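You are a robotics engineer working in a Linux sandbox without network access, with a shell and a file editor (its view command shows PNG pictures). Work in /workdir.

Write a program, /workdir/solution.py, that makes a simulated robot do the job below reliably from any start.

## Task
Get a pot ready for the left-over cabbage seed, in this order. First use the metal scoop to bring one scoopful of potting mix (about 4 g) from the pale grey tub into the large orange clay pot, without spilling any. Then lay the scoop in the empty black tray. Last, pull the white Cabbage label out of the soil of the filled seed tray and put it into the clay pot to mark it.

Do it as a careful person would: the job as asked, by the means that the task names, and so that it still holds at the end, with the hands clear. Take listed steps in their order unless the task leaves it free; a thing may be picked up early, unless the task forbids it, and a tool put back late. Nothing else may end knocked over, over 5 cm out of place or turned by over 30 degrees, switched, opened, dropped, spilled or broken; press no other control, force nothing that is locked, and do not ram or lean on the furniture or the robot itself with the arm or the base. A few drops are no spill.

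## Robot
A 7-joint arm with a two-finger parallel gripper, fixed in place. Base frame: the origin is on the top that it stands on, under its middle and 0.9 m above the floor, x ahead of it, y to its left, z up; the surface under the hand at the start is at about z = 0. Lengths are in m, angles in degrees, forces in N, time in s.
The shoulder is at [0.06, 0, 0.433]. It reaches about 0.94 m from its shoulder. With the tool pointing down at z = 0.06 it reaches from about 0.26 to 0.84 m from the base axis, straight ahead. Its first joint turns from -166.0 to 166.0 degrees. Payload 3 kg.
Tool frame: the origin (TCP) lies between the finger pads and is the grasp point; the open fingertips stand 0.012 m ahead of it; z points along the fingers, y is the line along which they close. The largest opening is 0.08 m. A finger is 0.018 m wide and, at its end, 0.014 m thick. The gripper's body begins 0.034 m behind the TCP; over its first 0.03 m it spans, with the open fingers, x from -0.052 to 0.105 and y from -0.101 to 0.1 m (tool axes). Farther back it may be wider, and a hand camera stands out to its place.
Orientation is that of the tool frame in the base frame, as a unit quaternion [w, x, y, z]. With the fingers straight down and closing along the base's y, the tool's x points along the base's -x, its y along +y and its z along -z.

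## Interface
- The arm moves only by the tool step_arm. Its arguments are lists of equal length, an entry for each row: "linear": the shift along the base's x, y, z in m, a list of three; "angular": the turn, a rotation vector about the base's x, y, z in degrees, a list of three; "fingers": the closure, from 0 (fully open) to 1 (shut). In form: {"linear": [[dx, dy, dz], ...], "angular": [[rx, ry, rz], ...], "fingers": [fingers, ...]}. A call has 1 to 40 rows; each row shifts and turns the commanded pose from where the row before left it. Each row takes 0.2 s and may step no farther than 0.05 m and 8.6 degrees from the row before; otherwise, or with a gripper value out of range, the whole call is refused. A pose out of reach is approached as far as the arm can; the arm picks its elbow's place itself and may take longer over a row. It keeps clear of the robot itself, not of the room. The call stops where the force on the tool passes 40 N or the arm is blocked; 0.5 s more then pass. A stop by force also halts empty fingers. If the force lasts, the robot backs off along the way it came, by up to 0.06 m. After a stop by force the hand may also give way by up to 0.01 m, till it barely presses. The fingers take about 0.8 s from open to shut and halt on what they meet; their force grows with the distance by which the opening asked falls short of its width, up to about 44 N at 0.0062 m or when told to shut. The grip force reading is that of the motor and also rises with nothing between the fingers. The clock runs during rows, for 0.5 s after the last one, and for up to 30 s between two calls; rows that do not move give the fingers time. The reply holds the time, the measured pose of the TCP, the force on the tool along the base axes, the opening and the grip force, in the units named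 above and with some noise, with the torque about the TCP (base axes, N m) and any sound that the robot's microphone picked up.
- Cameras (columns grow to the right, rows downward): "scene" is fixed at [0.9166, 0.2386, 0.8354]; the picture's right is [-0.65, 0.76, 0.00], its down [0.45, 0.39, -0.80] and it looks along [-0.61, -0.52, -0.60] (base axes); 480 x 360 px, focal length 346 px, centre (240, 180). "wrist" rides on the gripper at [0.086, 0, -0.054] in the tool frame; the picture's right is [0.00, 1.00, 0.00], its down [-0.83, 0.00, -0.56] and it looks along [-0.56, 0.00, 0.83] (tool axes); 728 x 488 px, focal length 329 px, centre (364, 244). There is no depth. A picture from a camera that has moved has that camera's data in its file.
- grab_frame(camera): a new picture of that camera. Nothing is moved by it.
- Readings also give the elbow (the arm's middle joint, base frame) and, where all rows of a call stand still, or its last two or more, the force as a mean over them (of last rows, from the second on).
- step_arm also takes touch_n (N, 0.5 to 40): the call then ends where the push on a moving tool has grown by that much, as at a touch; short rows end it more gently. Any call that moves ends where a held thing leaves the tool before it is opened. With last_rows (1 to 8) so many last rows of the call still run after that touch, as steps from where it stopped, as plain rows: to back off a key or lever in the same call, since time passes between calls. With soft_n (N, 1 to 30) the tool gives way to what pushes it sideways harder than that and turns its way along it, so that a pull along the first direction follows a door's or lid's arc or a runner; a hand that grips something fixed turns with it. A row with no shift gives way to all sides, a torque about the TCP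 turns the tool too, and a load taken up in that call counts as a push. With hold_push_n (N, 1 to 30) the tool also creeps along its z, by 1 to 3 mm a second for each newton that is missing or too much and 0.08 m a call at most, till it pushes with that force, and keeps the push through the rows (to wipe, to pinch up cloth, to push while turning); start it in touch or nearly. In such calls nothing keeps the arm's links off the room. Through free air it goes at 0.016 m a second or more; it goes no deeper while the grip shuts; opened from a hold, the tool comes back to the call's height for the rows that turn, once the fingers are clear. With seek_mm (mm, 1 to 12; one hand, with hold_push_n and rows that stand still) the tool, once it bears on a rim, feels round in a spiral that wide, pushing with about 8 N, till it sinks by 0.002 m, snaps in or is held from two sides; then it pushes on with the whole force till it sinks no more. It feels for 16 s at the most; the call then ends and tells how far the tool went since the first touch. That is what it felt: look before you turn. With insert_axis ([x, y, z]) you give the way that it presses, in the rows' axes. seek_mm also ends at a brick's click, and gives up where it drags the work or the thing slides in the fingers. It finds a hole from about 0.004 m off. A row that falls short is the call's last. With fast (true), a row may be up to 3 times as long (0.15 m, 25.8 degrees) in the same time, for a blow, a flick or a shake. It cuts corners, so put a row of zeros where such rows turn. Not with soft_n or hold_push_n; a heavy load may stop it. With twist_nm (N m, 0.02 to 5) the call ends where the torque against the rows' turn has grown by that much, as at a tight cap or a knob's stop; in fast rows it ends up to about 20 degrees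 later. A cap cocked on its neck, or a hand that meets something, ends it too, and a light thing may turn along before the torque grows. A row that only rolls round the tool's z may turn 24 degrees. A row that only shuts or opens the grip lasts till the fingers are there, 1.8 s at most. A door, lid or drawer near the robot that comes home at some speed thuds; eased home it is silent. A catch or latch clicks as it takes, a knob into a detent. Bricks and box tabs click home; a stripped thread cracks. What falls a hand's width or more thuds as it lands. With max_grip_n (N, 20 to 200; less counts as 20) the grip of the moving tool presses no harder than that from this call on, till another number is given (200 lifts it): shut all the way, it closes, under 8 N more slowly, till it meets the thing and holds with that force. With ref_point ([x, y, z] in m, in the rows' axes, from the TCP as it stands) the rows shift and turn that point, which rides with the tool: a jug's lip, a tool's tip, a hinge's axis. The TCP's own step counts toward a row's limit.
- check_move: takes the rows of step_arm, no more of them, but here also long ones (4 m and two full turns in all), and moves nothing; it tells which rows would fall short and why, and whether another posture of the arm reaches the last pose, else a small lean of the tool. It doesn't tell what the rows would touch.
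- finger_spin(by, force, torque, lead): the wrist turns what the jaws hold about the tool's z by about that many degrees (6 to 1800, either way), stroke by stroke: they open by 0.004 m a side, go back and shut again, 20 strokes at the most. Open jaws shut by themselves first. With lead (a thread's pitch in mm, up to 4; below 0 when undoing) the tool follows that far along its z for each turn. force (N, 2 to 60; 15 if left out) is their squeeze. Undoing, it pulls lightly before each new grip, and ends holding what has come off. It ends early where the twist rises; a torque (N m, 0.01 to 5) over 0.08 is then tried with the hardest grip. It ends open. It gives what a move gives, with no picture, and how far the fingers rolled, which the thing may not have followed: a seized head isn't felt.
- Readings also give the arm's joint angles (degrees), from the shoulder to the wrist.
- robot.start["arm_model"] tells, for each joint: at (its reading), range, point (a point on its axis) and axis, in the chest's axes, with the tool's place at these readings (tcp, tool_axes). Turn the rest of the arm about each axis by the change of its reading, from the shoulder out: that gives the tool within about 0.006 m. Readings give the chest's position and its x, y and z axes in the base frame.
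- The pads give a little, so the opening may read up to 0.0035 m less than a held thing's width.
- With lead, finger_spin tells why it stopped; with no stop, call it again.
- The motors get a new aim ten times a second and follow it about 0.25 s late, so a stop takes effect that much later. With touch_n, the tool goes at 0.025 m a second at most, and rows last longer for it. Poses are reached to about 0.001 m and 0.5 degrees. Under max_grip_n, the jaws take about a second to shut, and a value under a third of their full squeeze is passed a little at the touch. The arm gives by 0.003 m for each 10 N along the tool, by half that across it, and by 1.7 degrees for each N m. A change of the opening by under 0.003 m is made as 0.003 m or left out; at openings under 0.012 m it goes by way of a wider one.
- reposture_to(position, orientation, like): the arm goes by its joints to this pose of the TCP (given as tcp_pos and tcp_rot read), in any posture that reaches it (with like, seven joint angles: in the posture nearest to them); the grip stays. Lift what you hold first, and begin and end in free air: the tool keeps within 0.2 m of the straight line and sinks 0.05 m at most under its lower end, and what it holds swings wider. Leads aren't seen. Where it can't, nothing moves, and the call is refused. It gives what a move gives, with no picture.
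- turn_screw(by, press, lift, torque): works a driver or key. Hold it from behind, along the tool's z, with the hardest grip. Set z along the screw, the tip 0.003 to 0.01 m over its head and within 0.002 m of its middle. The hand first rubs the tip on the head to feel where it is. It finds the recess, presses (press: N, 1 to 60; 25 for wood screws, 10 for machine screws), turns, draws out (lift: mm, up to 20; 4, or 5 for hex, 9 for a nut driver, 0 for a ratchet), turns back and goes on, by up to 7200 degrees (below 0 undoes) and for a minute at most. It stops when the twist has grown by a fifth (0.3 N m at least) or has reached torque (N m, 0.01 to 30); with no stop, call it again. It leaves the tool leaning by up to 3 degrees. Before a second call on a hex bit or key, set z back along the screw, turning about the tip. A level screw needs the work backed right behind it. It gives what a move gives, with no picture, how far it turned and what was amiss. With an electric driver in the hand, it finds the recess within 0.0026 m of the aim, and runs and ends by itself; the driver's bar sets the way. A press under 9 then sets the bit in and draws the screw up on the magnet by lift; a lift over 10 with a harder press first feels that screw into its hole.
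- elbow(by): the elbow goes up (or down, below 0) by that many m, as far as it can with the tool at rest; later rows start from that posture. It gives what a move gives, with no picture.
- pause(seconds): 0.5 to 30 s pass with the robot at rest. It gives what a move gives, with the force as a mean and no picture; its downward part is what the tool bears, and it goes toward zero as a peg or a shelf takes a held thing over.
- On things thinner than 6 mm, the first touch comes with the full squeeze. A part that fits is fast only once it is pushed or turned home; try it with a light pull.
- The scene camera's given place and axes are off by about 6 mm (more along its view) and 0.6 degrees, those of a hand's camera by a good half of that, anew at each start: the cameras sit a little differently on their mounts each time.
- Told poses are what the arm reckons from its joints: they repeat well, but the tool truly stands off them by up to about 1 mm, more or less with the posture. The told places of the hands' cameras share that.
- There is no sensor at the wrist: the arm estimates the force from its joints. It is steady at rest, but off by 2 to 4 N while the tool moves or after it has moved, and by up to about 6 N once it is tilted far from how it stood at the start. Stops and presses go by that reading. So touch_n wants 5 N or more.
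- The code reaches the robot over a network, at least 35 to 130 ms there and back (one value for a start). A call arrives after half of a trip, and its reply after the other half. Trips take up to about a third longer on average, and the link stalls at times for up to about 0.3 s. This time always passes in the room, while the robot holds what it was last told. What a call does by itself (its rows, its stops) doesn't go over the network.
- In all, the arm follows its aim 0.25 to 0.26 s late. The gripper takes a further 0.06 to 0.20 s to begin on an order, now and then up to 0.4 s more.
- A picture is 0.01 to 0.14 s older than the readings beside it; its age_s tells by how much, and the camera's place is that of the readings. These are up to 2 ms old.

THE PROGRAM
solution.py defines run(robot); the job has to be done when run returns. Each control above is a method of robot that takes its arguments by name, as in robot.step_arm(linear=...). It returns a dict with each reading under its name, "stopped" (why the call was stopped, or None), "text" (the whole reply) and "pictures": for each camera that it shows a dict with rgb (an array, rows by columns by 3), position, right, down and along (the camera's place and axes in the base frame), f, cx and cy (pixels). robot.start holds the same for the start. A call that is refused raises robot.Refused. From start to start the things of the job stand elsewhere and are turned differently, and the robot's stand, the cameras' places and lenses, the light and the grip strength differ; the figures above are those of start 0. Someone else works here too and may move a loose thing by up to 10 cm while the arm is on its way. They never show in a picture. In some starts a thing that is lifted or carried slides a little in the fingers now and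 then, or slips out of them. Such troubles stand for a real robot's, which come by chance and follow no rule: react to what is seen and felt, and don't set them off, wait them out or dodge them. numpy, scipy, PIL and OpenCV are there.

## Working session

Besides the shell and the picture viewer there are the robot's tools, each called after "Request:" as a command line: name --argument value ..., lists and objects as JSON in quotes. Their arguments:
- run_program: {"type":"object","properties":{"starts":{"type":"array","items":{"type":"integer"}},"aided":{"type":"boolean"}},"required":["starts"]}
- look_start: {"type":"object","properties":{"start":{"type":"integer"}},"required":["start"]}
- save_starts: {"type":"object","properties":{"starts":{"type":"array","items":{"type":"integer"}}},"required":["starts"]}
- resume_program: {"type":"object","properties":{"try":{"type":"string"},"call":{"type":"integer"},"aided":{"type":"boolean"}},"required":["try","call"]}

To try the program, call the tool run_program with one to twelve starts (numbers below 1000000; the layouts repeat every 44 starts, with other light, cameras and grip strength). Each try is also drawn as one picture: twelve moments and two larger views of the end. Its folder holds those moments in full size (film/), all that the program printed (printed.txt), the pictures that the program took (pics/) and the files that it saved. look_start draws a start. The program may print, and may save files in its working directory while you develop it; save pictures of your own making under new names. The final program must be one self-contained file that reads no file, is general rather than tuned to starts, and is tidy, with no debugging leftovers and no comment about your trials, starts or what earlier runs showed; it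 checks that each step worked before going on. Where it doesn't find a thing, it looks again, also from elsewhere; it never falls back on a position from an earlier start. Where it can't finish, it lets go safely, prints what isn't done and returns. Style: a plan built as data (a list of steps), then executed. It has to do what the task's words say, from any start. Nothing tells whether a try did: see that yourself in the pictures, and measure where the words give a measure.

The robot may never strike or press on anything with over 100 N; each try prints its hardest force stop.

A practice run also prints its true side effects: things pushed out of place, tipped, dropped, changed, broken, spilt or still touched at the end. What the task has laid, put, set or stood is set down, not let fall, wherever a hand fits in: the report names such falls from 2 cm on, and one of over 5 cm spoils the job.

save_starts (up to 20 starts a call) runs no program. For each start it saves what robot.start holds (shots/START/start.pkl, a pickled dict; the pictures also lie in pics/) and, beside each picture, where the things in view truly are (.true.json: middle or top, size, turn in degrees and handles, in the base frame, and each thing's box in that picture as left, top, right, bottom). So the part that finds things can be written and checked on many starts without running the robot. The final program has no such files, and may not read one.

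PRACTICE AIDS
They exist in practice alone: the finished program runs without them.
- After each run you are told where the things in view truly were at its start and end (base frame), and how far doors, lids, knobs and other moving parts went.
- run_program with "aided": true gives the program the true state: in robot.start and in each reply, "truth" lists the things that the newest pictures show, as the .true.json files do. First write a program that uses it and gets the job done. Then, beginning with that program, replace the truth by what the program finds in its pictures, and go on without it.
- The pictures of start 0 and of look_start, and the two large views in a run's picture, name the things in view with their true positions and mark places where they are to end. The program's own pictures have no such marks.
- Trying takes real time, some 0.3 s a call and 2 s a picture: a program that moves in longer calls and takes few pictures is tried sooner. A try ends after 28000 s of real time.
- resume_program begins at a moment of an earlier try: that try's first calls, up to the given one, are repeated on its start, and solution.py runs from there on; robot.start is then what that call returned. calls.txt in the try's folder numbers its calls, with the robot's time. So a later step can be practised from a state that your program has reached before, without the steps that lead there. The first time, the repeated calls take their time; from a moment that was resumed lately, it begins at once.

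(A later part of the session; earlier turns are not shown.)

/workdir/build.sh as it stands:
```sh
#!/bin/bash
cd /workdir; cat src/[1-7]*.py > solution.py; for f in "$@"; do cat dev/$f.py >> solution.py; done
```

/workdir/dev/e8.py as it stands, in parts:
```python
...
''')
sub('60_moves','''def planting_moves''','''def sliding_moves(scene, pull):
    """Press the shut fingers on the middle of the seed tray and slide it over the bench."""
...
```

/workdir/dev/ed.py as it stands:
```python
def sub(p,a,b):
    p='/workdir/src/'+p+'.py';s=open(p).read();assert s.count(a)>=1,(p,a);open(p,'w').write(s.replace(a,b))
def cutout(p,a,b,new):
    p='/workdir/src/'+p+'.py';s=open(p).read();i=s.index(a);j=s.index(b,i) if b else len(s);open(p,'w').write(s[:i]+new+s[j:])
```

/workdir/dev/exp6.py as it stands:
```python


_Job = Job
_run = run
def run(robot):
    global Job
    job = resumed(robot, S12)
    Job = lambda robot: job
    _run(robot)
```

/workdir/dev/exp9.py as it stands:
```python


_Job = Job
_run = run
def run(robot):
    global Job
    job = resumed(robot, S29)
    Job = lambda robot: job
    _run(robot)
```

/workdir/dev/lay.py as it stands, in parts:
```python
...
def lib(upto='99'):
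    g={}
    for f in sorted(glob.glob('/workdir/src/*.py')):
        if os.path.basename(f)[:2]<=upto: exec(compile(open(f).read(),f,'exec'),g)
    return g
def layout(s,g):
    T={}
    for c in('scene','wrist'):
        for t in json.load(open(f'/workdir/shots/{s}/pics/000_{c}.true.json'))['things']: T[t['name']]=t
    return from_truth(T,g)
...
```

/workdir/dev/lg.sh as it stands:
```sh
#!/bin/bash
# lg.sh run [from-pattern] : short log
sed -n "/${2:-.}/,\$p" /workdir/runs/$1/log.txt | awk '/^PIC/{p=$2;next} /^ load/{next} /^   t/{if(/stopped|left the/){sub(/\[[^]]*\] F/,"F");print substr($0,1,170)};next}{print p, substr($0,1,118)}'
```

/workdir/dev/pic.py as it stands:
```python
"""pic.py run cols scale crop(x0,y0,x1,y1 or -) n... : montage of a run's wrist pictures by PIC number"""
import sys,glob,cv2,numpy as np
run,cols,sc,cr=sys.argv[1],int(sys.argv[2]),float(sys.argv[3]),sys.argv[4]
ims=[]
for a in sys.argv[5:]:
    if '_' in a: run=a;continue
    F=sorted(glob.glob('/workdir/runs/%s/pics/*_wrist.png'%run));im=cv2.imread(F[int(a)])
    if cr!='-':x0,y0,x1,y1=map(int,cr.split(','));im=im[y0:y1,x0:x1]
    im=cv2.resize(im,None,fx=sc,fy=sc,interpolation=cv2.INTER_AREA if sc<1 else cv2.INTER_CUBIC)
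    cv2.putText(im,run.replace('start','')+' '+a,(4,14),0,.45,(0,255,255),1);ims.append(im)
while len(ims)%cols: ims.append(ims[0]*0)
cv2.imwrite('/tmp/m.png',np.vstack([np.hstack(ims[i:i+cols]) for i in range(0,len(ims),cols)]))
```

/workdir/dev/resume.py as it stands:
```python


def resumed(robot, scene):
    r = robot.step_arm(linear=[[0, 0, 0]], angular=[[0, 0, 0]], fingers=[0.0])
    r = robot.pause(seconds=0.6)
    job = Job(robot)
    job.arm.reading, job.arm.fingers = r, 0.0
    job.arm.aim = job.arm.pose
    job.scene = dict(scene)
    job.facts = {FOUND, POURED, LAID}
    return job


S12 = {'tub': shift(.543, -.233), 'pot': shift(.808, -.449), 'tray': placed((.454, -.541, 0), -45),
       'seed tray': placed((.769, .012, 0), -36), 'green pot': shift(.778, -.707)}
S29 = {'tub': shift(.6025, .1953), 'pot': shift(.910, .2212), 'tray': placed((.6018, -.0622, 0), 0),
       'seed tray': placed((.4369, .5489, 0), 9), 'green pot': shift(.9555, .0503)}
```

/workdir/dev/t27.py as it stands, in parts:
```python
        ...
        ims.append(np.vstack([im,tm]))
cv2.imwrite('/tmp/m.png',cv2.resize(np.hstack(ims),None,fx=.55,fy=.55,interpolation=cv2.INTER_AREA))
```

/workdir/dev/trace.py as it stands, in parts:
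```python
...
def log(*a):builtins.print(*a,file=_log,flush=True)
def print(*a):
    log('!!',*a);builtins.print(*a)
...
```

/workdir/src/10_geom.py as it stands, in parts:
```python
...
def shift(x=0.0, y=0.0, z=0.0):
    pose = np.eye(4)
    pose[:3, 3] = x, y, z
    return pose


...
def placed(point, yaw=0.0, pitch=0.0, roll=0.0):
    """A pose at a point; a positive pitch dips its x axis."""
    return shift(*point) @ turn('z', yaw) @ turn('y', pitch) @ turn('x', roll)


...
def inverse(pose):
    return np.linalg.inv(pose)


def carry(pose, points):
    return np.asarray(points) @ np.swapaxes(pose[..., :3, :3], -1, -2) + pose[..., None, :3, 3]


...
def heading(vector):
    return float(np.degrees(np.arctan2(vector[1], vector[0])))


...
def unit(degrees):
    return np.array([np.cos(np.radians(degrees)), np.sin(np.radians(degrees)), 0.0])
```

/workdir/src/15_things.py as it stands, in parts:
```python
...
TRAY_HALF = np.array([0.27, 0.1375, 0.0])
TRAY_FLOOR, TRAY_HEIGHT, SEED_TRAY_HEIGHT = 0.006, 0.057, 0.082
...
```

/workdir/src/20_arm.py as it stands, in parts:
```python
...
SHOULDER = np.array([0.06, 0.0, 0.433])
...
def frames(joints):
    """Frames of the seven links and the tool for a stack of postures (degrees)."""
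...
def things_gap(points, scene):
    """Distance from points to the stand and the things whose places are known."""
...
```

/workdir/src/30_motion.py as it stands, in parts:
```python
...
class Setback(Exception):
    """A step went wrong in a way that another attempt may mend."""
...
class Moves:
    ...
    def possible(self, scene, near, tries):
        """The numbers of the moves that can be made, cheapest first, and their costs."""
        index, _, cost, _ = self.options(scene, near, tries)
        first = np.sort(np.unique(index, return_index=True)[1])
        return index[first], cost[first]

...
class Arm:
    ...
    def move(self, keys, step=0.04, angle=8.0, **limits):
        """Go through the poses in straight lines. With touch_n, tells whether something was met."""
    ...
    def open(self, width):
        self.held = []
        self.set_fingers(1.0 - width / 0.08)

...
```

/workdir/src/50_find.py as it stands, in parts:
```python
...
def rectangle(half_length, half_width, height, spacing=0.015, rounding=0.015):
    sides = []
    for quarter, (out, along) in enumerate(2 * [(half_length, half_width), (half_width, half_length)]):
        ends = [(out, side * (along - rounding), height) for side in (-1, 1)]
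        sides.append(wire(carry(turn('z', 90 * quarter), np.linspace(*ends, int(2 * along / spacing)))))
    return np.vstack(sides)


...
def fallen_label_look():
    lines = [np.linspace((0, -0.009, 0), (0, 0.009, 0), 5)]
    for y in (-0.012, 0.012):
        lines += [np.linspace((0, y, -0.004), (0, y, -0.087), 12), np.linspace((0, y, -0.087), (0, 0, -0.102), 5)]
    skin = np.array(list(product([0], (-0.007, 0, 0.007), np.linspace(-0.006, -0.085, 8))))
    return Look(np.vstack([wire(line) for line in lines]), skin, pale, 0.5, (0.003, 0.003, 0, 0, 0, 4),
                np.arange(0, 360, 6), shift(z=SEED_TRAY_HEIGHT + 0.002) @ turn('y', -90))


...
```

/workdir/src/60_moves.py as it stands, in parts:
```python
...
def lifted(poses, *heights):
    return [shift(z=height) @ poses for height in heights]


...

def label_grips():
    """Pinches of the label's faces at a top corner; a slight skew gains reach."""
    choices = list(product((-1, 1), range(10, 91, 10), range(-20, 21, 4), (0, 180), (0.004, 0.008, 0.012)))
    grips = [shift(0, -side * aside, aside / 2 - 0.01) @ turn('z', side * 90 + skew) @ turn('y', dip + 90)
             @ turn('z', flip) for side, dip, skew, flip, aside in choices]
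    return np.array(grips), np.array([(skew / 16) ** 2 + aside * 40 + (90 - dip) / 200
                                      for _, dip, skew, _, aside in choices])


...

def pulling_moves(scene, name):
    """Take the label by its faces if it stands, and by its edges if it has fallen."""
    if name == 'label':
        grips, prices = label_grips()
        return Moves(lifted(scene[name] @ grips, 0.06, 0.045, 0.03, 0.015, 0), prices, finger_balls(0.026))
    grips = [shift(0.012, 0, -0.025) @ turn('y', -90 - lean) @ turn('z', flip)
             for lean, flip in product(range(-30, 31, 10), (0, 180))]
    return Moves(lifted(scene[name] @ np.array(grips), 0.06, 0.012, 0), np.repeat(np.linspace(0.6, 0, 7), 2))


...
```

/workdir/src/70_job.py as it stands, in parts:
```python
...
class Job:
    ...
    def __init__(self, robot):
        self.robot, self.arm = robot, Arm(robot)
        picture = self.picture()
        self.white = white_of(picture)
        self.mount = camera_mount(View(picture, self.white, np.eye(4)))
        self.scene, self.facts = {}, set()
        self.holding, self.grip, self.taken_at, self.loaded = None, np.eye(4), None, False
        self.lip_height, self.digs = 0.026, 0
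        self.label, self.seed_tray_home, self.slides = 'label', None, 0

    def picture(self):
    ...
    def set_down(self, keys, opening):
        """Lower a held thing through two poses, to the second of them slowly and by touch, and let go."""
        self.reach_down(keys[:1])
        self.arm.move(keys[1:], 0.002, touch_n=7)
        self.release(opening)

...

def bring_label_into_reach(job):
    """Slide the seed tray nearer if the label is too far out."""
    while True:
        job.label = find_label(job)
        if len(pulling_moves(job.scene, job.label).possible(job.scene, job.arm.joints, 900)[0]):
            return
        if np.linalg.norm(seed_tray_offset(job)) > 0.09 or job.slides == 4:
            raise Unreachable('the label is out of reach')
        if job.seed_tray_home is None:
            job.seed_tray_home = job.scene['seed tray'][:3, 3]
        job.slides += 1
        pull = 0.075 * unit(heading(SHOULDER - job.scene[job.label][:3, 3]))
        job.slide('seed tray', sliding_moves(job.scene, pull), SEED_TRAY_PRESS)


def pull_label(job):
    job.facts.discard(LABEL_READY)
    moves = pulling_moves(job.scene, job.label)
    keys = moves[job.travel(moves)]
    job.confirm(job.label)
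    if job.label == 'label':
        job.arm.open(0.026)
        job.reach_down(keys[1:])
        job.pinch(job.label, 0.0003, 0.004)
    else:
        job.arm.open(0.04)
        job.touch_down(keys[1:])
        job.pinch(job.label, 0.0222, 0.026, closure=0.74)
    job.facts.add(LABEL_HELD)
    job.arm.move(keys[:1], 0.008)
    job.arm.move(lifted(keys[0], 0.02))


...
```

```bash
cd /workdir; cat > dev/ends.py <<'E'
"""ends.py RUNNO starts... : the two large end views of each try"""
import sys,cv2,numpy as np
ims=[]
for s in sys.argv[2:]:
    im=cv2.imread('/workdir/runs/%s_start%s/film.png'%(sys.argv[1],s))[600:]
    im=np.hstack([im[:,50:590],im[:,660:1260]]);im=cv2.resize(im,None,fx=.75,fy=.75,interpolation=cv2.INTER_AREA)
    cv2.putText(im,s,(4,24),0,.9,(0,0,255),2);ims.append(im)
if len(ims)%2:ims.append(ims[0]*0)
cv2.imwrite('/tmp/m.png',np.vstack([np.hstack(ims[i:i+2]) for i in range(0,len(ims),2)]))
E
python3 dev/ends.py 032 12 22 28 25 19 27; dev/lg.sh 032_start12 bring_label | grep -v 'found label' | cut -c1-130
```

```text
 ## bring_label_into_reach  t 337.2 lip 0.0244
54  found seed tray [0.7699 0.0097 0.0000 y143.9 p-0.0 r0.0] e0.84 t0.96 s0.71
58  fitted label [0.9894 -0.0912 0.1420 y147.9 p-1.8 r-0.5] e1.05 t0.99 s3.00 moved 0.4
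58 ## slide seed tray t 365.1 lip 0.0244
59  fitted seed tray [0.7739 0.0068 0.0000 y144.2 p-0.0 r0.0] e0.81 t0.95 s0.30 moved 5.0
   t 377.6 [0.7732, 0.002, 0.0942] F [-0.1, 0.7, 0.8] w 0.0 stopped in row 8: the force on the tool changed by as much as was aske
60  found seed tray [0.7054 0.0170 -0.0000 y144.5 p0.0 r0.0] e0.64 t0.98 s0.87
61  found fallen label [0.9193 -0.0799 0.0840 y-25.2 p-90.0 r-0.0] e0.49 t0.83 s1.06
65  fitted label [0.9256 -0.0833 0.1418 y148.1 p-1.8 r-0.6] e1.02 t0.99 s3.00 moved 0.8
65 ## pull_label  t 409.9 lip 0.0244
66  fitted label [0.9253 -0.0836 0.1418 y148.1 p-1.8 r-3.0] e0.71 t0.96 s1.00 moved 0.4
66 ## put_label_in_pot  t 428.9 lip 0.0244
67  fitted pot [0.8085 -0.4494 0.0000 y0.0 p-0.0 r0.0] e1.00 t0.97 s0.60 moved 1.6
68  fitted pot [0.8083 -0.4497 0.0000 y0.0 p-0.0 r0.0] e1.00 t0.97 s0.64 moved 0.4
69  label shows True
69 ## restore_seed_tray  t 458.5 lip 0.0244
69 ## slide seed tray t 458.5 lip 0.0244
70  fitted seed tray [0.7190 0.0188 -0.0000 y139.1 p0.0 r0.0] e0.68 t0.96 s0.33 moved 13.6
   t 472.8 [0.7207, 0.0196, 0.0943] F [-1.3, 1.2, -0.4] w 0.0 stopped in row 8: the force on the tool changed by as much as was as
71  found seed tray [0.7839 0.0021 -0.0000 y140.2 p0.0 r0.0] e0.89 t0.97 s1.00
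71 ## move_clear  t 483.8 lip 0.0244
71 !! Done.
```

View /tmp/m.png

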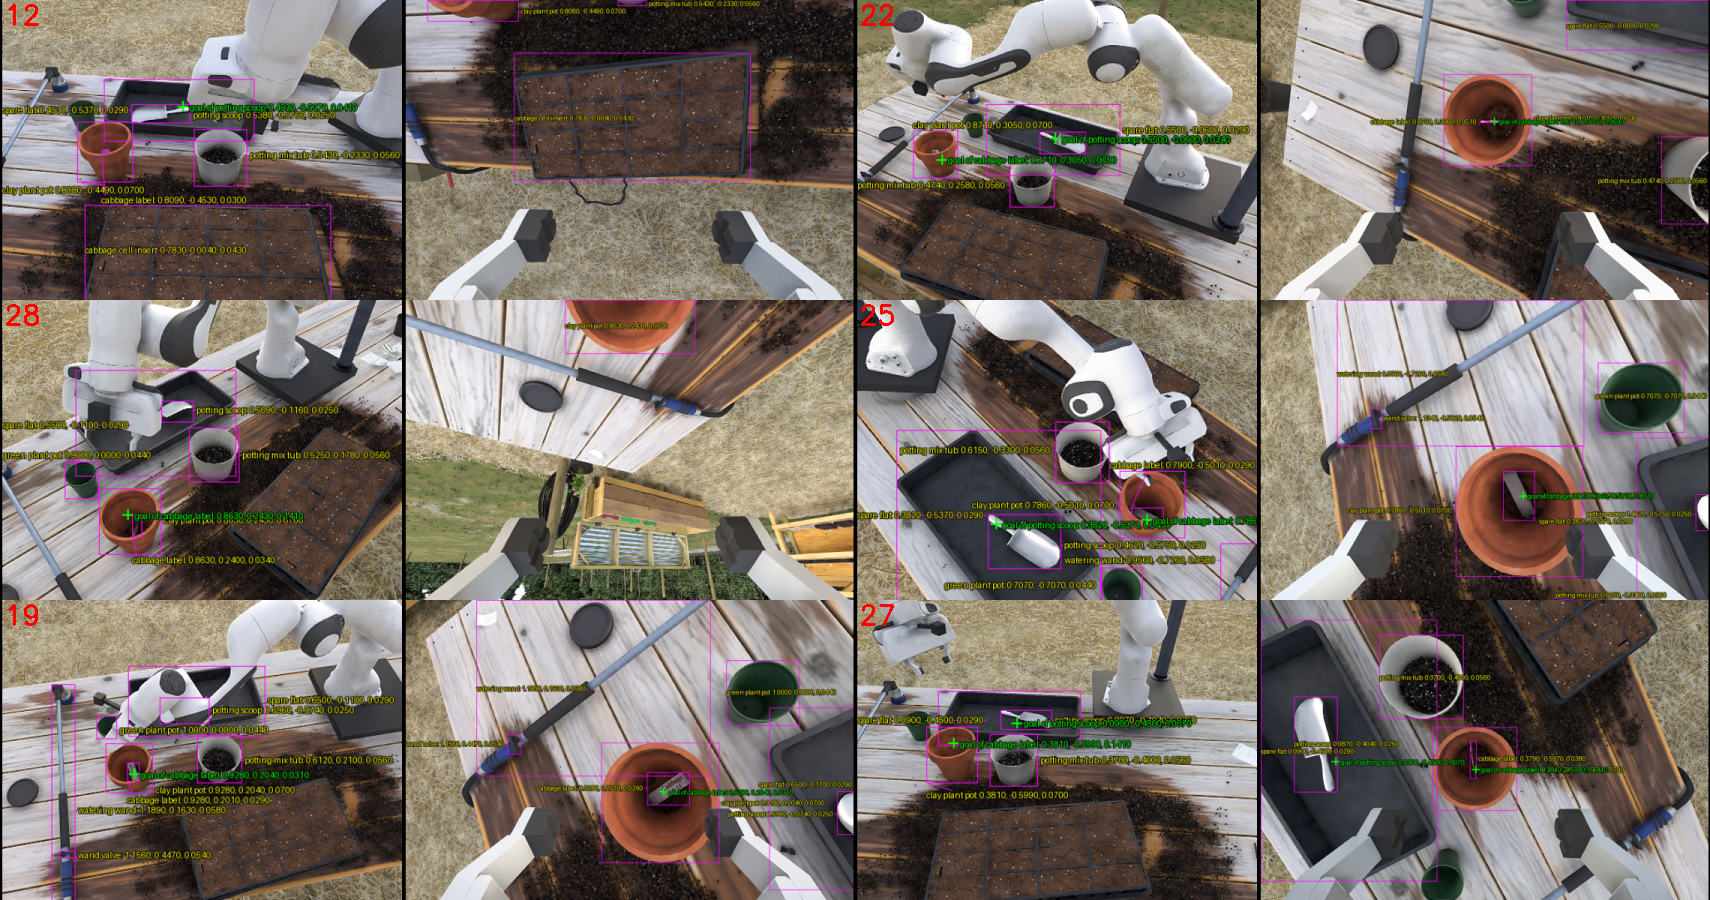

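```bash
cd /workdir; sed -n '/## slide seed tray t 365/,/## put_label/p' runs/032_start12/log.txt | cut -c1-150; python3 dev/pic.py 032_start12 3 0.6 - 58 59 60 65 69 70
```

```text
## slide seed tray t 365.1 lip 0.0244
   t 368.1 [0.7691, 0.0047, 0.2027] [-6.0, 44.2, 7.6, 87.9, -6.4, 48.0, -60.1] F [0.5, 0.6, -2.0] w 0.0394  
   t 369.2 [0.7689, 0.0049, 0.2028] [-6.0, 44.2, 7.7, 87.8, -6.4, 48.1, -60.2] F [0.6, 1.5, -1.7] w 0.0394  
PIC 59
 fitted seed tray [0.7739 0.0068 0.0000 y144.2 p-0.0 r0.0] e0.81 t0.95 s0.30 moved 5.0
   t 370.9 [0.7689, 0.0049, 0.2028] [-6.0, 44.2, 7.7, 87.8, -6.4, 48.1, -60.2] F [0.7, 1.2, -1.5] w 0.0  
   t 375.4 [0.7732, 0.0019, 0.1039] [-5.4, 55.9, 6.7, 82.7, -7.5, 41.5, -60.1] F [-1.5, -0.7, 0.1] w 0.0  
   t 377.6 [0.7732, 0.002, 0.0942] [-5.3, 57.2, 6.6, 81.9, -7.6, 41.0, -60.0] F [-0.1, 0.7, 0.8] w 0.0 stopped in row 8: the force on the tool changed
   t 381.2 [0.7057, 0.012, 0.0942] [-5.1, 47.4, 6.2, 101.9, -8.9, 30.5, -57.7] F [9.3, 1.2, 11.7] w 0.0  
   t 382.9 [0.6991, 0.0133, 0.2038] [-7.0, 33.5, 8.6, 106.9, -7.1, 40.2, -58.8] F [0.9, 2.9, -1.1] w 0.0  
   t 384.3 [0.6994, 0.0133, 0.2038] [-6.9, 33.5, 8.6, 106.8, -7.1, 40.2, -58.8] F [0.5, 2.5, -0.9] w 0.044  
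   t 388.0 [0.6672, 0.0119, 0.4744] [1.2, 20.1, -0.2, 82.7, 0.2, 92.9, -0.3] F [-0.5, 0.9, -2.0] w 0.044  
   t 389.1 [0.6673, 0.0119, 0.474] [1.2, 20.1, -0.2, 82.6, 0.2, 93.0, -0.4] F [-0.8, 1.1, -2.2] w 0.044  
PIC 60
 found seed tray [0.7054 0.0170 -0.0000 y144.5 p0.0 r0.0] e0.64 t0.98 s0.87
   t 392.0 [0.7521, -0.0277, 0.3392] [3.7, 26.9, -6.1, 96.7, -1.2, 50.0, 29.7] F [-1.8, -0.1, -2.0] w 0.044  
   t 393.1 [0.7519, -0.0277, 0.3395] [3.7, 26.9, -6.1, 96.7, -1.2, 50.0, 29.7] F [-1.6, -0.2, -2.1] w 0.044  
PIC 61
 found label [0.9266 -0.0835 0.1420 y-29.6 p-0.0 r-0.0] e1.04 t0.98 s1.00
 found fallen label [0.9193 -0.0799 0.0840 y-25.2 p-90.0 r-0.0] e0.49 t0.83 s1.06
   t 396.0 [0.7433, -0.1567, 0.3299] [-20.9, 32.6, 3.5, 88.5, 24.6, 60.9, -10.4] F [-0.2, -0.7, -1.4] w 0.044  
   t 397.1 [0.7433, -0.1567, 0.33] [-20.9, 32.6, 3.5, 88.5, 24.6, 60.9, -10.4] F [-0.1, -0.9, -1.4] w 0.044  
PIC 62
 found label [0.9256 -0.0831 0.1420 y151.3 p0.0 r0.0] e1.04 t0.99 s2.02
   t 399.1 [0.8559, -0.0767, 0.2639] [-2.5, 47.5, -4.0, 77.9, 4.8, 36.0, -2.8] F [-0.4, -0.2, 0.7] w 0.044  
   t 400.2 [0.8555, -0.076, 0.2631] [-2.6, 47.5, -3.9, 78.0, 4.9, 35.8, -2.8] F [0.7, -0.4, -0.4] w 0.044  
PIC 63
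   t 402.5 [0.8813, -0.0283, 0.2628] [12.2, 59.2, -20.6, 58.0, 3.5, 53.1, 51.6] F [-0.5, -0.9, -1.6] w 0.044  
   t 403.6 [0.8814, -0.0284, 0.263] [12.2, 59.2, -20.6, 58.1, 3.4, 53.0, 51.4] F [-1.3, -0.6, -0.3] w 0.044  
PIC 64
   t 408.8 [0.8718, -0.1278, 0.2628] [-17.7, 57.9, 11.0, 58.0, 6.9, 53.0, -56.2] F [-0.6, 2.2, -1.0] w 0.044  
   t 409.9 [0.8719, -0.1279, 0.2629] [-17.7, 57.9, 10.9, 58.1, 6.9, 52.9, -56.0] F [-0.4, 2.2, -1.0] w 0.044  
PIC 65
 found label [0.9252 -0.0827 0.1420 y148.0 p-0.0 r0.0] e0.94 t0.99 s3.00
 fitted label [0.9256 -0.0833 0.1418 y148.1 p-1.8 r-0.6] e1.02 t0.99 s3.00 moved 0.8
## pull_label  t 409.9 lip 0.0244
   t 419.4 [0.9239, -0.0865, 0.1924] [-19.8, 74.1, 18.2, 49.2, 58.6, 39.9, 78.3] F [-2.4, 0.6, -1.3] w 0.044  
   t 420.5 [0.924, -0.0864, 0.1925] [-19.7, 74.1, 18.2, 49.2, 58.5, 39.9, 78.2] F [-2.6, 0.5, -1.4] w 0.044  
PIC 66
 fitted label [0.9253 -0.0836 0.1418 y148.1 p-1.8 r-3.0] e0.71 t0.96 s1.00 moved 0.4
   t 421.6 [0.924, -0.0864, 0.1925] [-19.7, 74.1, 18.2, 49.2, 58.5, 39.9, 78.2] F [-2.3, 0.2, -1.2] w 0.026  
   t 424.6 [0.9236, -0.0864, 0.1327] [-17.5, 86.4, 17.7, 34.9, 56.4, 42.0, 79.6] F [-2.5, -0.2, -0.8] w 0.026  
   t 425.7 [0.9226, -0.0856, 0.1327] [-17.5, 86.8, 17.7, 34.2, 55.9, 43.1, 78.8] F [-5.3, -0.1, -0.4] w 0.0019  
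   t 427.9 [0.9229, -0.0869, 0.1903] [-19.9, 74.2, 18.2, 49.1, 57.7, 40.2, 77.5] F [-3.4, -1.0, -15.1] w 0.0028  
   t 428.9 [0.9239, -0.0871, 0.2121] [-20.2, 71.2, 18.3, 51.7, 58.0, 39.9, 78.1] F [-0.6, -2.4, -13.9] w 0.0025  
## put_label_in_pot  t 428.9 lip 0.0244
```

View /tmp/m.png

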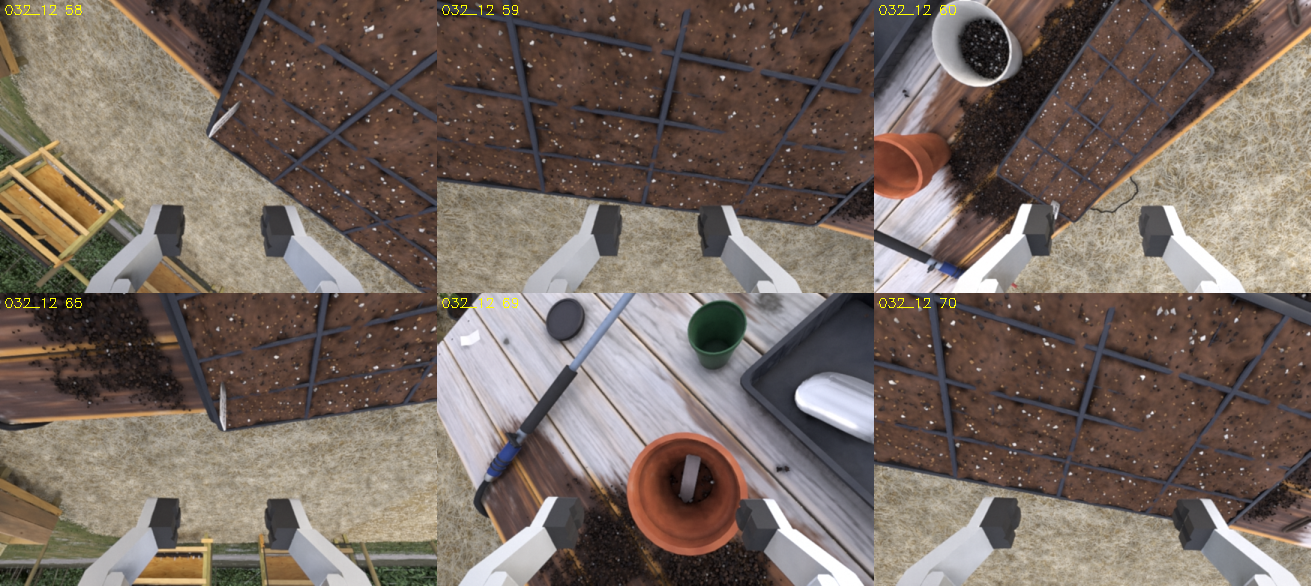

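```bash
cd /workdir; sed -n '/## put_label/,/PIC 67/p' runs/032_start12/log.txt | cut -c1-250; cat > dev/pulls.py <<'E'
import re,glob,sys,numpy as np
sys.path.insert(0,'/workdir');import solution as S
for f in sorted(glob.glob('/workdir/runs/0[2-9]*/log.txt')):
    L=open(f).read().splitlines();lab=None
    for i,l in enumerate(L):
        m=re.match(r' fitted label \[(\S+) (\S+) (\S+) y(\S+) p(\S+) r(\S+)\].* s(\S+) ',l)
        if m and float(m[7])>1.4:lab=[float(m[k]) for k in range(1,7)]
        if l.startswith('## put_label') and lab and 'w 0.00' in L[i-1]:
            R=[re.match(r'\s+t ([\d.]+) (\[[^]]*\]) (\[[^]]*\]) F (\[[^]]*\]) w ([\d.]+)',x) for x in L[i-4:i]]
            if not all(R):continue
            T=S.frames(np.array([eval(R[0][3])],float))[0,7];G=S.inverse(S.placed(lab[:3],*lab[3:]))@T
            skew=np.degrees(np.arctan(G[1,1]/G[0,1]))
            print(f[14:-8],'skew %5.1f dip %3.0f'%(skew,np.degrees(np.arcsin(-G[2,2]))),'Fz',[eval(r[4])[2] for r in R],'w',[r[5] for r in R[1:]]);lab=None
E
python3 dev/pulls.py
```

```text
## put_label_in_pot  t 428.9 lip 0.0244
   t 438.3 [0.8231, -0.3944, 0.267] [-22.2, 60.5, -6.3, 56.2, -12.5, 40.3, -62.9] F [1.5, -1.0, -0.4] w 0.0009  
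   t 440.1 [0.7981, -0.4624, 0.3094] [-20.8, 58.1, -15.0, 59.5, -27.6, 34.4, -94.5] F [0.8, -2.0, -1.3] w 0.0009  
   t 441.2 [0.7981, -0.4624, 0.3094] [-20.8, 58.1, -15.0, 59.5, -27.6, 34.4, -94.4] F [0.6, -2.4, -0.2] w 0.0009  
PIC 67
020_start10 skew  -0.1 dip  80 Fz [0.3, 0.1, -1.1, -1.6] w ['0.0013', '0.001', '0.0013']
020_start27 skew  -9.0 dip  30 Fz [-1.1, -0.6, -1.4, 0.0] w ['0.0011', '0.0011', '0.0011']
020_start3 skew  -5.8 dip  20 Fz [1.5, 1.5, 0.6, 1.4] w ['0.0007', '0.0007', '0.0007']
021_start1 skew  -8.9 dip  30 Fz [0.5, 0.5, 0.9, 0.5] w ['0.001', '0.001', '0.001']
021_start2 skew  -9.2 dip  30 Fz [0.9, 2.5, 0.1, 1.2] w ['0.0013', '0.001', '0.001']
021_start4 skew  -6.2 dip  41 Fz [-1.5, -0.3, -1.7, -1.0] w ['0.0008', '0.0008', '0.0008']
021_start5 skew -10.1 dip  31 Fz [-2.2, -2.2, -2.2, -1.5] w ['0.0011', '0.0009', '0.0009']
021_start6 skew  -8.7 dip  30 Fz [-0.5, 1.3, -0.4, 1.5] w ['0.001', '0.0008', '0.0008']
021_start7 skew  -8.8 dip  31 Fz [-0.8, -1.2, -2.6, -3.8] w ['0.0013', '0.0011', '0.0011']
022_start11 skew -12.1 dip  30 Fz [-1.6, -1.4, -2.0, -1.3] w ['0.0016', '0.0013', '0.0013']
022_start3 skew  -8.0 dip  40 Fz [1.7, 1.6, -0.4, 1.4] w ['0.0011', '0.0011', '0.0011']
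023_start0 skew  -8.0 dip  31 Fz [0.1, -0.6, -1.2, -1.8] w ['0.0008', '0.0008', '0.0008']
023_start13 skew  -7.8 dip  50 Fz [1.4, 1.4, 1.4, 2.0] w ['0.0013', '0.0013', '0.0013']
023_start14 skew  -8.4 dip  40 Fz [-1.3, 0.5, -0.4, -1.0] w ['0.0012', '0.0012', '0.0012']
023_start15 skew -12.0 dip  30 Fz [0.1, 0.5, -2.6, -0.8] w ['0.001', '0.0009', '0.0009']
023_start16 skew  -8.2 dip  40 Fz [1.2, 3.0, 1.3, 2.4] w ['0.0007', '0.0007', '0.0007']
023_start17 skew  -4.1 dip  60 Fz [-1.6, -0.9, 0.8, 0.4] w ['0.0011', '0.0011', '0.0011']
023_start18 skew  -4.2 dip  50 Fz [2.1, 1.3, -0.8, -0.4] w ['0.0009', '0.0009', '0.0009']
023_start19 skew -15.8 dip  30 Fz [0.7, 0.4, -13.1, -12.3] w ['0.0015', '0.0022', '0.0026']
023_start20 skew -12.2 dip  40 Fz [-0.6, -0.6, -1.1, -2.1] w ['0.0011', '0.0006', '0.0006']
023_start9 skew  -4.2 dip  50 Fz [-1.0, -0.9, -1.3, -0.2] w ['0.0012', '0.0012', '0.0012']
024_start21 skew -12.1 dip  40 Fz [0.5, 1.6, 0.0, 0.7] w ['0.001', '0.0008', '0.0008']
024_start22 skew  -0.1 dip  59 Fz [0.4, 0.2, -0.4, -0.5] w ['0.0011', '0.0011', '0.0011']
024_start23 skew -11.6 dip  40 Fz [1.8, 2.0, 2.2, 3.1] w ['0.0014', '0.0011', '0.0011']
024_start24 skew -12.2 dip  31 Fz [-2.2, -2.0, -1.4, -1.8] w ['0.0016', '0.001', '0.001']
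024_start25 skew  -7.7 dip  30 Fz [0.6, 0.4, -1.4, 1.6] w ['0.0011', '0.0011', '0.0011']
024_start26 skew  -8.1 dip  50 Fz [-0.1, -0.2, -1.5, -0.7] w ['0.001', '0.001', '0.001']
024_start28 skew  -0.5 dip  79 Fz [1.7, 4.4, 0.4, 1.2] w ['0.001', '0.001', '0.001']
024_start29 skew -12.0 dip  31 Fz [3.2, 3.5, -10.2, -8.0] w ['0.0015', '0.002', '0.0024']
024_start30 skew -11.9 dip  31 Fz [-0.4, 0.1, -1.4, -1.2] w ['0.0014', '0.001', '0.001']
024_start31 skew -11.7 dip  30 Fz [3.7, 2.9, 1.7, 2.9] w ['0.0015', '0.0011', '0.0011']
027_start12 skew  -8.2 dip  50 Fz [-1.1, -0.8, -1.5, 0.8] w ['0.0009', '0.0009', '0.0009']
032_start12 skew -16.2 dip  30 Fz [-0.8, -0.4, -15.1, -13.9] w ['0.0019', '0.0028', '0.0025']
032_start19 skew -16.1 dip  30 Fz [-0.9, -0.3, -12.3, -11.4] w ['0.002', '0.0031', '0.0035']
032_start22 skew  -4.5 dip  60 Fz [1.3, 1.2, -1.4, -0.1] w ['0.0011', '0.0011', '0.0011']
032_start25 skew -12.2 dip  30 Fz [1.6, 3.0, -12.6, -12.1] w ['0.0015', '0.0023', '0.003']
032_start27 skew  -8.1 dip  30 Fz [-2.3, -2.4, -1.7, -2.5] w ['0.0011', '0.0007', '0.0007']
032_start28 skew  -0.1 dip  80 Fz [1.1, 1.9, 0.5, 3.4] w ['0.001', '0.001', '0.001']
```

```bash
cd /workdir; cat dev/lay.py | head -30; ls shots | wc -l; ls shots/0 shots/0/pics; grep -h 'found seed tray' runs/024_start21/log.txt | head -2
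```

```text
import json,pickle,numpy as np,glob,os
def lib(upto='99'):
    g={}
    for f in sorted(glob.glob('/workdir/src/*.py')):
        if os.path.basename(f)[:2]<=upto: exec(compile(open(f).read(),f,'exec'),g)
    return g
def layout(s,g):
    T={}
    for c in('scene','wrist'):
        for t in json.load(open(f'/workdir/shots/{s}/pics/000_{c}.true.json'))['things']: T[t['name']]=t
    return from_truth(T,g)
def from_truth(T,g):
    placed,shift=g['placed'],g['shift']
    fl=T['spare flat'];tray=placed([*fl['centre'][:2],0],fl['yaw'])
    sc=T['potting scoop']
    return dict(tub=shift(*T['potting mix tub']['centre'][:2]),pot=shift(*T['clay plant pot']['centre'][:2]),tray=tray,
      **{'seed tray':tray@placed([-.165,.612,0],9)},label=tray@placed([.0632,.6955,.142],13.8),
      scoop=placed([*sc['centre'][:2],0],sc['yaw']+180)@shift(-.021,-.0025)@g['SCOOP_REST'])
32
shots/0:
pics
start.pkl

shots/0/pics:
000_scene.json
000_scene.png
000_scene.true.json
000_wrist.json
000_wrist.png
000_wrist.true.json
 found seed tray [0.6503 -0.3334 0.0000 y99.2 p-0.0 r0.0] e0.76 t0.68 s2.69
 found seed tray [0.6494 -0.3343 0.0000 y100.3 p-0.0 r0.0] e0.70 t0.68 s1.00
```

```bash
cd /workdir/dev; cat > t28.py <<'E'
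import os;os.environ['OMP_NUM_THREADS']=os.environ['OPENBLAS_NUM_THREADS']='1'
from lay import *
from multiprocessing import Pool
g=lib();globals().update(g)
near=np.array([-20,30,0,100,0,60,0.])
sk=np.array([c[2] for c in product((-1, 1), range(10, 91, 10), range(-20, 21, 4), (0, 180), (0.004, 0.008, 0.012))])
def one(s):
    sc=layout(s,g);sc['label']=sc['tray']@placed([.0625,.695,.142],12.6,1.8)
    out='%2d r %.3f '%(s,np.hypot(*(sc['label'][:3,3]-SHOULDER)[:2]))
    for d in (0,.015,.03,.045,.06,.075):
        pull=d*unit(heading(SHOULDER-sc['label'][:3,3]));c=dict(sc)
        for n in('label','seed tray'):c[n]=shift(*pull)@sc[n]
        i,cost=pulling_moves(c,'label').possible(c,near,900)
        rim = carry(c['seed tray'], rectangle(*TRAY_HALF[:2], TRAY_HEIGHT)[:, :3])
        room=things_gap(rim,{n:c[n] for n in c if n!='seed tray'}).min()
        out+=' | %s %.2f'%('%2d'%np.abs(sk[i]).min() if len(i) else '--',room)
        if len(i) and np.abs(sk[i]).min()<=4:break
    return out
with Pool(2) as p:
    for r in p.imap(one,range(32)):print(r,flush=True)
E
python3 t28.py
```

```text
 0 r 0.888  |  8 0.10 |  0 0.09
 1 r 0.875  |  8 0.13 |  0 0.12
 2 r 0.875  |  8 0.17 |  0 0.16
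 3 r 0.875  |  8 0.15 |  0 0.15
 4 r 0.880  |  8 0.14 |  0 0.13
 5 r 0.875  |  8 0.17 |  0 0.16
 6 r 0.875  |  8 0.13 |  0 0.12
 7 r 0.875  |  8 0.12 |  0 0.11
 8 r 0.888  |  8 0.10 |  0 0.08
 9 r 0.840  |  0 0.13
10 r 0.787  |  0 0.16
11 r 0.862  | 12 0.18 |  4 0.17
12 r 0.933  | -- 0.12 | -- 0.12 | -- 0.11 | -- 0.10 | 16 0.09 |  8 0.09
13 r 0.866  |  0 0.09
14 r 0.858  |  4 0.15
15 r 0.888  |  8 0.12 |  0 0.11
16 r 0.879  |  8 0.14 |  0 0.13
17 r 0.840  |  0 0.11
18 r 0.840  |  0 0.13
19 r 0.876  | 16 0.10 |  8 0.09 |  0 0.09
20 r 0.875  |  8 0.15 |  0 0.15
21 r 0.879  |  8 0.12 |  0 0.11
22 r 0.842  |  0 0.10
23 r 0.875  |  8 0.17 |  0 0.16
24 r 0.862  | 12 0.17 |  4 0.16
25 r 0.862  | 12 0.12 |  4 0.11
26 r 0.859  |  0 0.12
27 r 0.888  |  8 0.14 |  0 0.13
28 r 0.805  |  0 0.11
29 r 0.875  |  8 0.17 |  0 0.16
30 r 0.875  |  8 0.17 |  0 0.16
31 r 0.862  | 12 0.16 |  4 0.15
```

```bash
cd /workdir/dev; cat > /tmp/e.py <<'E'
import sys; sys.path.insert(0,'/workdir/dev')
from ed import *
cutout('60_moves','def label_grips','    grips = [shift(0, -side','''def label_grips(most_skew):
    """Pinches of the label's faces at a top corner. Skew gains reach, but much of it wedges the label in the soil."""
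    skews = np.linspace(-most_skew, most_skew, 7)
    choices = list(product((-1, 1), range(10, 91, 10), skews, (0, 180), (0.004, 0.008, 0.012)))
''')
sub('60_moves','(skew / 16) ** 2','(skew / 10) ** 2')
sub('60_moves','def pulling_moves(scene, name):','def pulling_moves(scene, name, most_skew):')
sub('60_moves','label_grips()\n        return','label_grips(most_skew)\n        return')
sub('70_job','''        self.label, self.seed_tray_home, self.slides = 'label', None, 0
''','''        self.label, self.jams = 'label', 0
        self.seed_tray_home, self.slides = None, 0
''')
sub('70_job','''def bring_label_into_reach''','''def label_moves(job):
    return pulling_moves(job.scene, job.label, 4 if job.jams else 9.5)


def bring_label_into_reach''')
sub('70_job','pulling_moves(job.scene, job.label).possible','label_moves(job).possible')
sub('70_job','moves = pulling_moves(job.scene, job.label)\n','moves = label_moves(job)\n')
sub('70_job','> 0.09 or job.slides == 4','> 0.11 or job.slides == 6')
sub('70_job','pull = 0.075 * unit','pull = 0.04 * unit')
sub('70_job','''    job.arm.move(keys[:1], 0.008)
    job.arm.move(lifted(keys[0], 0.02))
''','''    if job.arm.move(keys[:1], 0.008, touch_n=8 + 5 * job.jams):
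        job.jams += 1
        job.set_down([job.arm.aim, keys[-1]], job.arm.opening + 0.022)
        raise Setback('the label is wedged in the soil')
    job.arm.move(lifted(keys[0], 0.02))
''')
sub('50_find','skin, pale, 0.5, (0.003, 0.003, 0, 0, 0, 4)','skin, pale, 0.7, (0.003, 0.003, 0, 0, 0, 4)')
E
python3 /tmp/e.py; cd ..; grep -h '^## bring_label' runs/032_start19/log.txt; grep -h 'found tub\|found pot\|found tray\|found green\|found seed' runs/032_start19/log.txt | awk '!s[$2]++'; tail -80 runs/032_start19/calls.txt | grep -B1 -A1 grab | head -40
```

```text
## bring_label_into_reach  t 257.4 lip 0.0267
 found tub [0.6116 0.2095 0.0000 y0.0 p-0.0 r0.0] e0.94 t0.99 s2.00
 found green pot [1.0014 0.0005 0.0000 y0.0 p-0.0 r0.0] e0.66 t0.98 s3.00
 found pot [0.9284 0.2051 0.0000 y0.0 p-0.0 r0.0] e0.79 t0.99 s2.95
 found seed tray [0.4851 0.5008 0.0000 y9.0 p-0.0 r0.0] e0.94 t0.97 s2.19
 found tray [0.6501 -0.1090 0.0000 y0.1 p-0.0 r0.0] e1.11 t0.97 s3.66
153 208.2 s pause
154 208.3 s grab_frame
155 211.4 s step_arm
156 212.4 s pause
157 212.5 s grab_frame
158 216.7 s step_arm
--
162 229.8 s pause
163 229.8 s grab_frame
164 230.3 s check_move
--
168 243.3 s pause
169 243.4 s grab_frame
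170 247.2 s step_arm
171 248.3 s pause
172 248.4 s grab_frame
173 251.2 s step_arm
--
177 257.4 s pause
178 257.4 s grab_frame
179 257.9 s check_move
--
182 266.8 s pause
183 266.9 s grab_frame
184 267.4 s check_move
--
187 272.4 s pause
188 272.5 s grab_frame
189 272.9 s check_move
--
192 276.3 s pause
193 276.3 s grab_frame
194 276.6 s check_move
--
197 279.6 s pause
198 279.7 s grab_frame
199 280.0 s check_move
--
202 285.9 s pause
203 285.9 s grab_frame
```

```bash
cd /workdir; cat >> dev/resume.py <<'E'
S19 = {'tub': shift(.6116, .2095), 'pot': shift(.928, .205), 'tray': placed((.65, -.109, 0), 0),
       'seed tray': placed((.485, .501, 0), 9), 'green pot': shift(1.0, 0)}
E
sed 's/S12/S19/' dev/exp6.py > dev/exp9.py; cat >> dev/exp9.py <<'E'
def label_moves(job):
    return pulling_moves(job.scene, job.label, 4 if job.jams else 16)
E
./build.sh trace resume exp9
```

```text
(no output)
```

Request:
resume_program --try "032_start19" --call 178

```text
start 19: the program ran to its end; ended at 441 s after 159 calls; force stops 0; side effects: none; picture: runs/033_start19/film.png
truly, at the start (base frame, m): potting scoop middle [0.264, -0.03, 0.021], turned 98.0 degrees; potting mix tub middle [0.612, 0.21, 0.056], turned -98.0 degrees; clay plant pot middle [0.928, 0.204, 0.07], turned -45.0 degrees; spare flat middle [0.65, -0.11, 0.029], turned 0.0 degrees; cabbage label middle [0.712, 0.585, 0.09], turned 9.0 degrees
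truly, at the end (base frame, m): potting scoop middle [0.696, -0.074, 0.025], turned -165.0 degrees; potting mix tub middle [0.612, 0.21, 0.056], turned -98.0 degrees; clay plant pot middle [0.928, 0.204, 0.07], turned -45.0 degrees; spare flat middle [0.65, -0.11, 0.029], turned 0.0 degrees; cabbage label middle [0.924, 0.204, 0.029], turned 151.0 degrees; cabbage cell insert middle [0.485, 0.5, 0.043], turned 9.0 degrees
truly, parts that move: wand valve turns from 0 (shut) to 90 (open) degrees: -0 at the start, -0 to -0 on the way, -0 at the end
pull_label: the label is wedged in the soil
Done.
```

```bash
cd /workdir; sed -n '/## pull_label/,$p' runs/033_start19/log.txt | grep -v 'found label\|^PIC' | sed 's/\] \[[^]]*\] F/] F/' | cut -c1-130 | awk 'NR<12 || /##|found|fitted|stopped|w 0.00|w 0.0 /'
```

```text
## pull_label  t 288.3 lip 0.0260
   t 297.3 [0.7144, 0.5804, 0.1925] F [3.6, 0.8, 0.1] w 0.0801  
   t 298.4 [0.7139, 0.5806, 0.192] F [3.5, 0.8, 0.3] w 0.0801  
 fitted label [0.7129 0.5854 0.1408 y11.8 p2.1 r-0.3] e0.76 t0.97 s1.00 moved 0.3
   t 299.9 [0.7139, 0.5806, 0.1918] F [3.3, 0.8, 0.4] w 0.0264  
   t 302.8 [0.7133, 0.5808, 0.1322] F [3.7, 1.2, 1.6] w 0.0264  
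   t 304.0 [0.7121, 0.5803, 0.1324] F [6.6, 5.1, 0.4] w 0.0022  
   t 304.7 [0.7115, 0.5797, 0.1322] F [0.0, -0.7, 0.5] w 0.002 stopped in row 1: the force on the tool changed by as much as was a
   t 305.4 [0.7123, 0.5802, 0.1323] F [-2.7, -3.0, 3.2] w 0.0022  
   t 306.2 [0.7121, 0.5792, 0.1323] F [7.3, 3.8, 0.7] w 0.002 stopped in row 1: the force on the tool changed by as much as was as
   t 307.4 [0.7127, 0.5795, 0.1314] F [2.3, 1.6, 1.3] w 0.024  
## bring_label_into_reach  t 309.1 lip 0.0260
 found seed tray [0.4865 0.5023 0.0000 y8.4 p-0.0 r0.0] e0.91 t0.98 s0.65
 found fallen label [0.7725 0.6054 0.0840 y-160.6 p-90.0 r0.0] e0.57 t0.73 s1.00
 fitted label [0.7134 0.5832 0.1403 y8.4 p0.9 r0.1] e1.11 t0.98 s3.00 moved 1.9
## slide seed tray t 334.4 lip 0.0260
 fitted seed tray [0.4855 0.5024 0.0000 y8.8 p-0.0 r0.0] e0.75 t0.97 s0.38 moved 1.0
   t 339.9 [0.4871, 0.5022, 0.2031] F [1.3, 1.0, 0.3] w 0.0  
   t 344.3 [0.4861, 0.5026, 0.1054] F [1.5, 0.8, 0.2] w 0.0  
   t 346.7 [0.4858, 0.5026, 0.0938] F [0.2, 0.4, 0.7] w 0.0 stopped in row 9: the force on the tool changed by as much as was aske
   t 349.1 [0.4605, 0.4801, 0.0936] F [6.8, 6.6, 12.7] w 0.0  
   t 350.8 [0.4565, 0.4758, 0.2039] F [2.1, 0.5, -1.6] w 0.0  
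 found seed tray [0.4634 0.4832 -0.0000 y8.8 p0.0 r-0.0] e0.93 t0.98 s0.88
 found fallen label [0.6840 0.5613 0.0840 y26.4 p-90.0 r-0.0] e0.56 t0.80 s1.00
 fitted label [0.6901 0.5642 0.1407 y8.3 p0.7 r0.3] e1.09 t0.99 s3.00 moved 1.5
## pull_label  t 375.1 lip 0.0260
 fitted label [0.6894 0.5640 0.1407 y8.2 p0.7 r-5.8] e0.74 t0.98 s1.00 moved 0.7
   t 383.8 [0.6908, 0.5604, 0.1322] F [2.0, 1.1, 0.9] w 0.0011  
   t 386.8 [0.6906, 0.561, 0.1924] F [2.6, 0.3, 0.4] w 0.0011  
   t 387.6 [0.6908, 0.5598, 0.2118] F [2.0, 1.3, 0.2] w 0.0011  
## put_label_in_pot  t 387.6 lip 0.0260
   t 393.0 [0.9244, 0.2031, 0.2985] F [2.7, 1.6, -0.2] w 0.0011  
   t 394.2 [0.9245, 0.2036, 0.2985] F [2.6, 1.7, -0.2] w 0.0011  
 fitted pot [0.9287 0.2047 0.0000 y0.0 p-0.0 r0.0] e0.97 t0.96 s0.49 moved 0.7
   t 398.5 [0.9258, 0.2034, 0.2089] F [2.8, 2.0, 0.7] w 0.0011  
   t 399.5 [0.9258, 0.2032, 0.2089] F [2.8, 2.0, 0.3] w 0.0011  
 fitted pot [0.9285 0.2046 0.0000 y0.0 p-0.0 r0.0] e0.78 t0.93 s0.84 moved 0.2
   t 402.6 [0.9257, 0.2033, 0.1487] F [1.9, 1.2, 1.2] w 0.0011  
   t 405.3 [0.925, 0.2029, 0.1292] F [1.4, 1.2, -0.2] w 0.0011  
## restore_seed_tray  t 417.0 lip 0.0260
## slide seed tray t 417.0 lip 0.0260
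 fitted seed tray [0.4616 0.4821 -0.0000 y9.1 p0.0 r-0.0] e0.79 t0.95 s0.43 moved 2.1
   t 424.4 [0.4646, 0.484, 0.2037] F [1.0, 1.9, 0.4] w 0.0  
   t 428.9 [0.4624, 0.4829, 0.1058] F [0.0, 0.2, 0.3] w 0.0  
   t 431.2 [0.4623, 0.4833, 0.0938] F [-0.3, 0.2, 0.7] w 0.0 stopped in row 9: the force on the tool changed by as much as was ask
   t 433.1 [0.4838, 0.501, 0.0936] F [-8.9, -6.6, 19.3] w 0.0  
   t 434.9 [0.4844, 0.5004, 0.2038] F [0.7, -0.3, -0.1] w 0.0  
 found seed tray [0.4856 0.5005 -0.0000 y8.8 p0.0 r-0.0] e0.94 t0.98 s0.96
## move_clear  t 440.9 lip 0.0260
```

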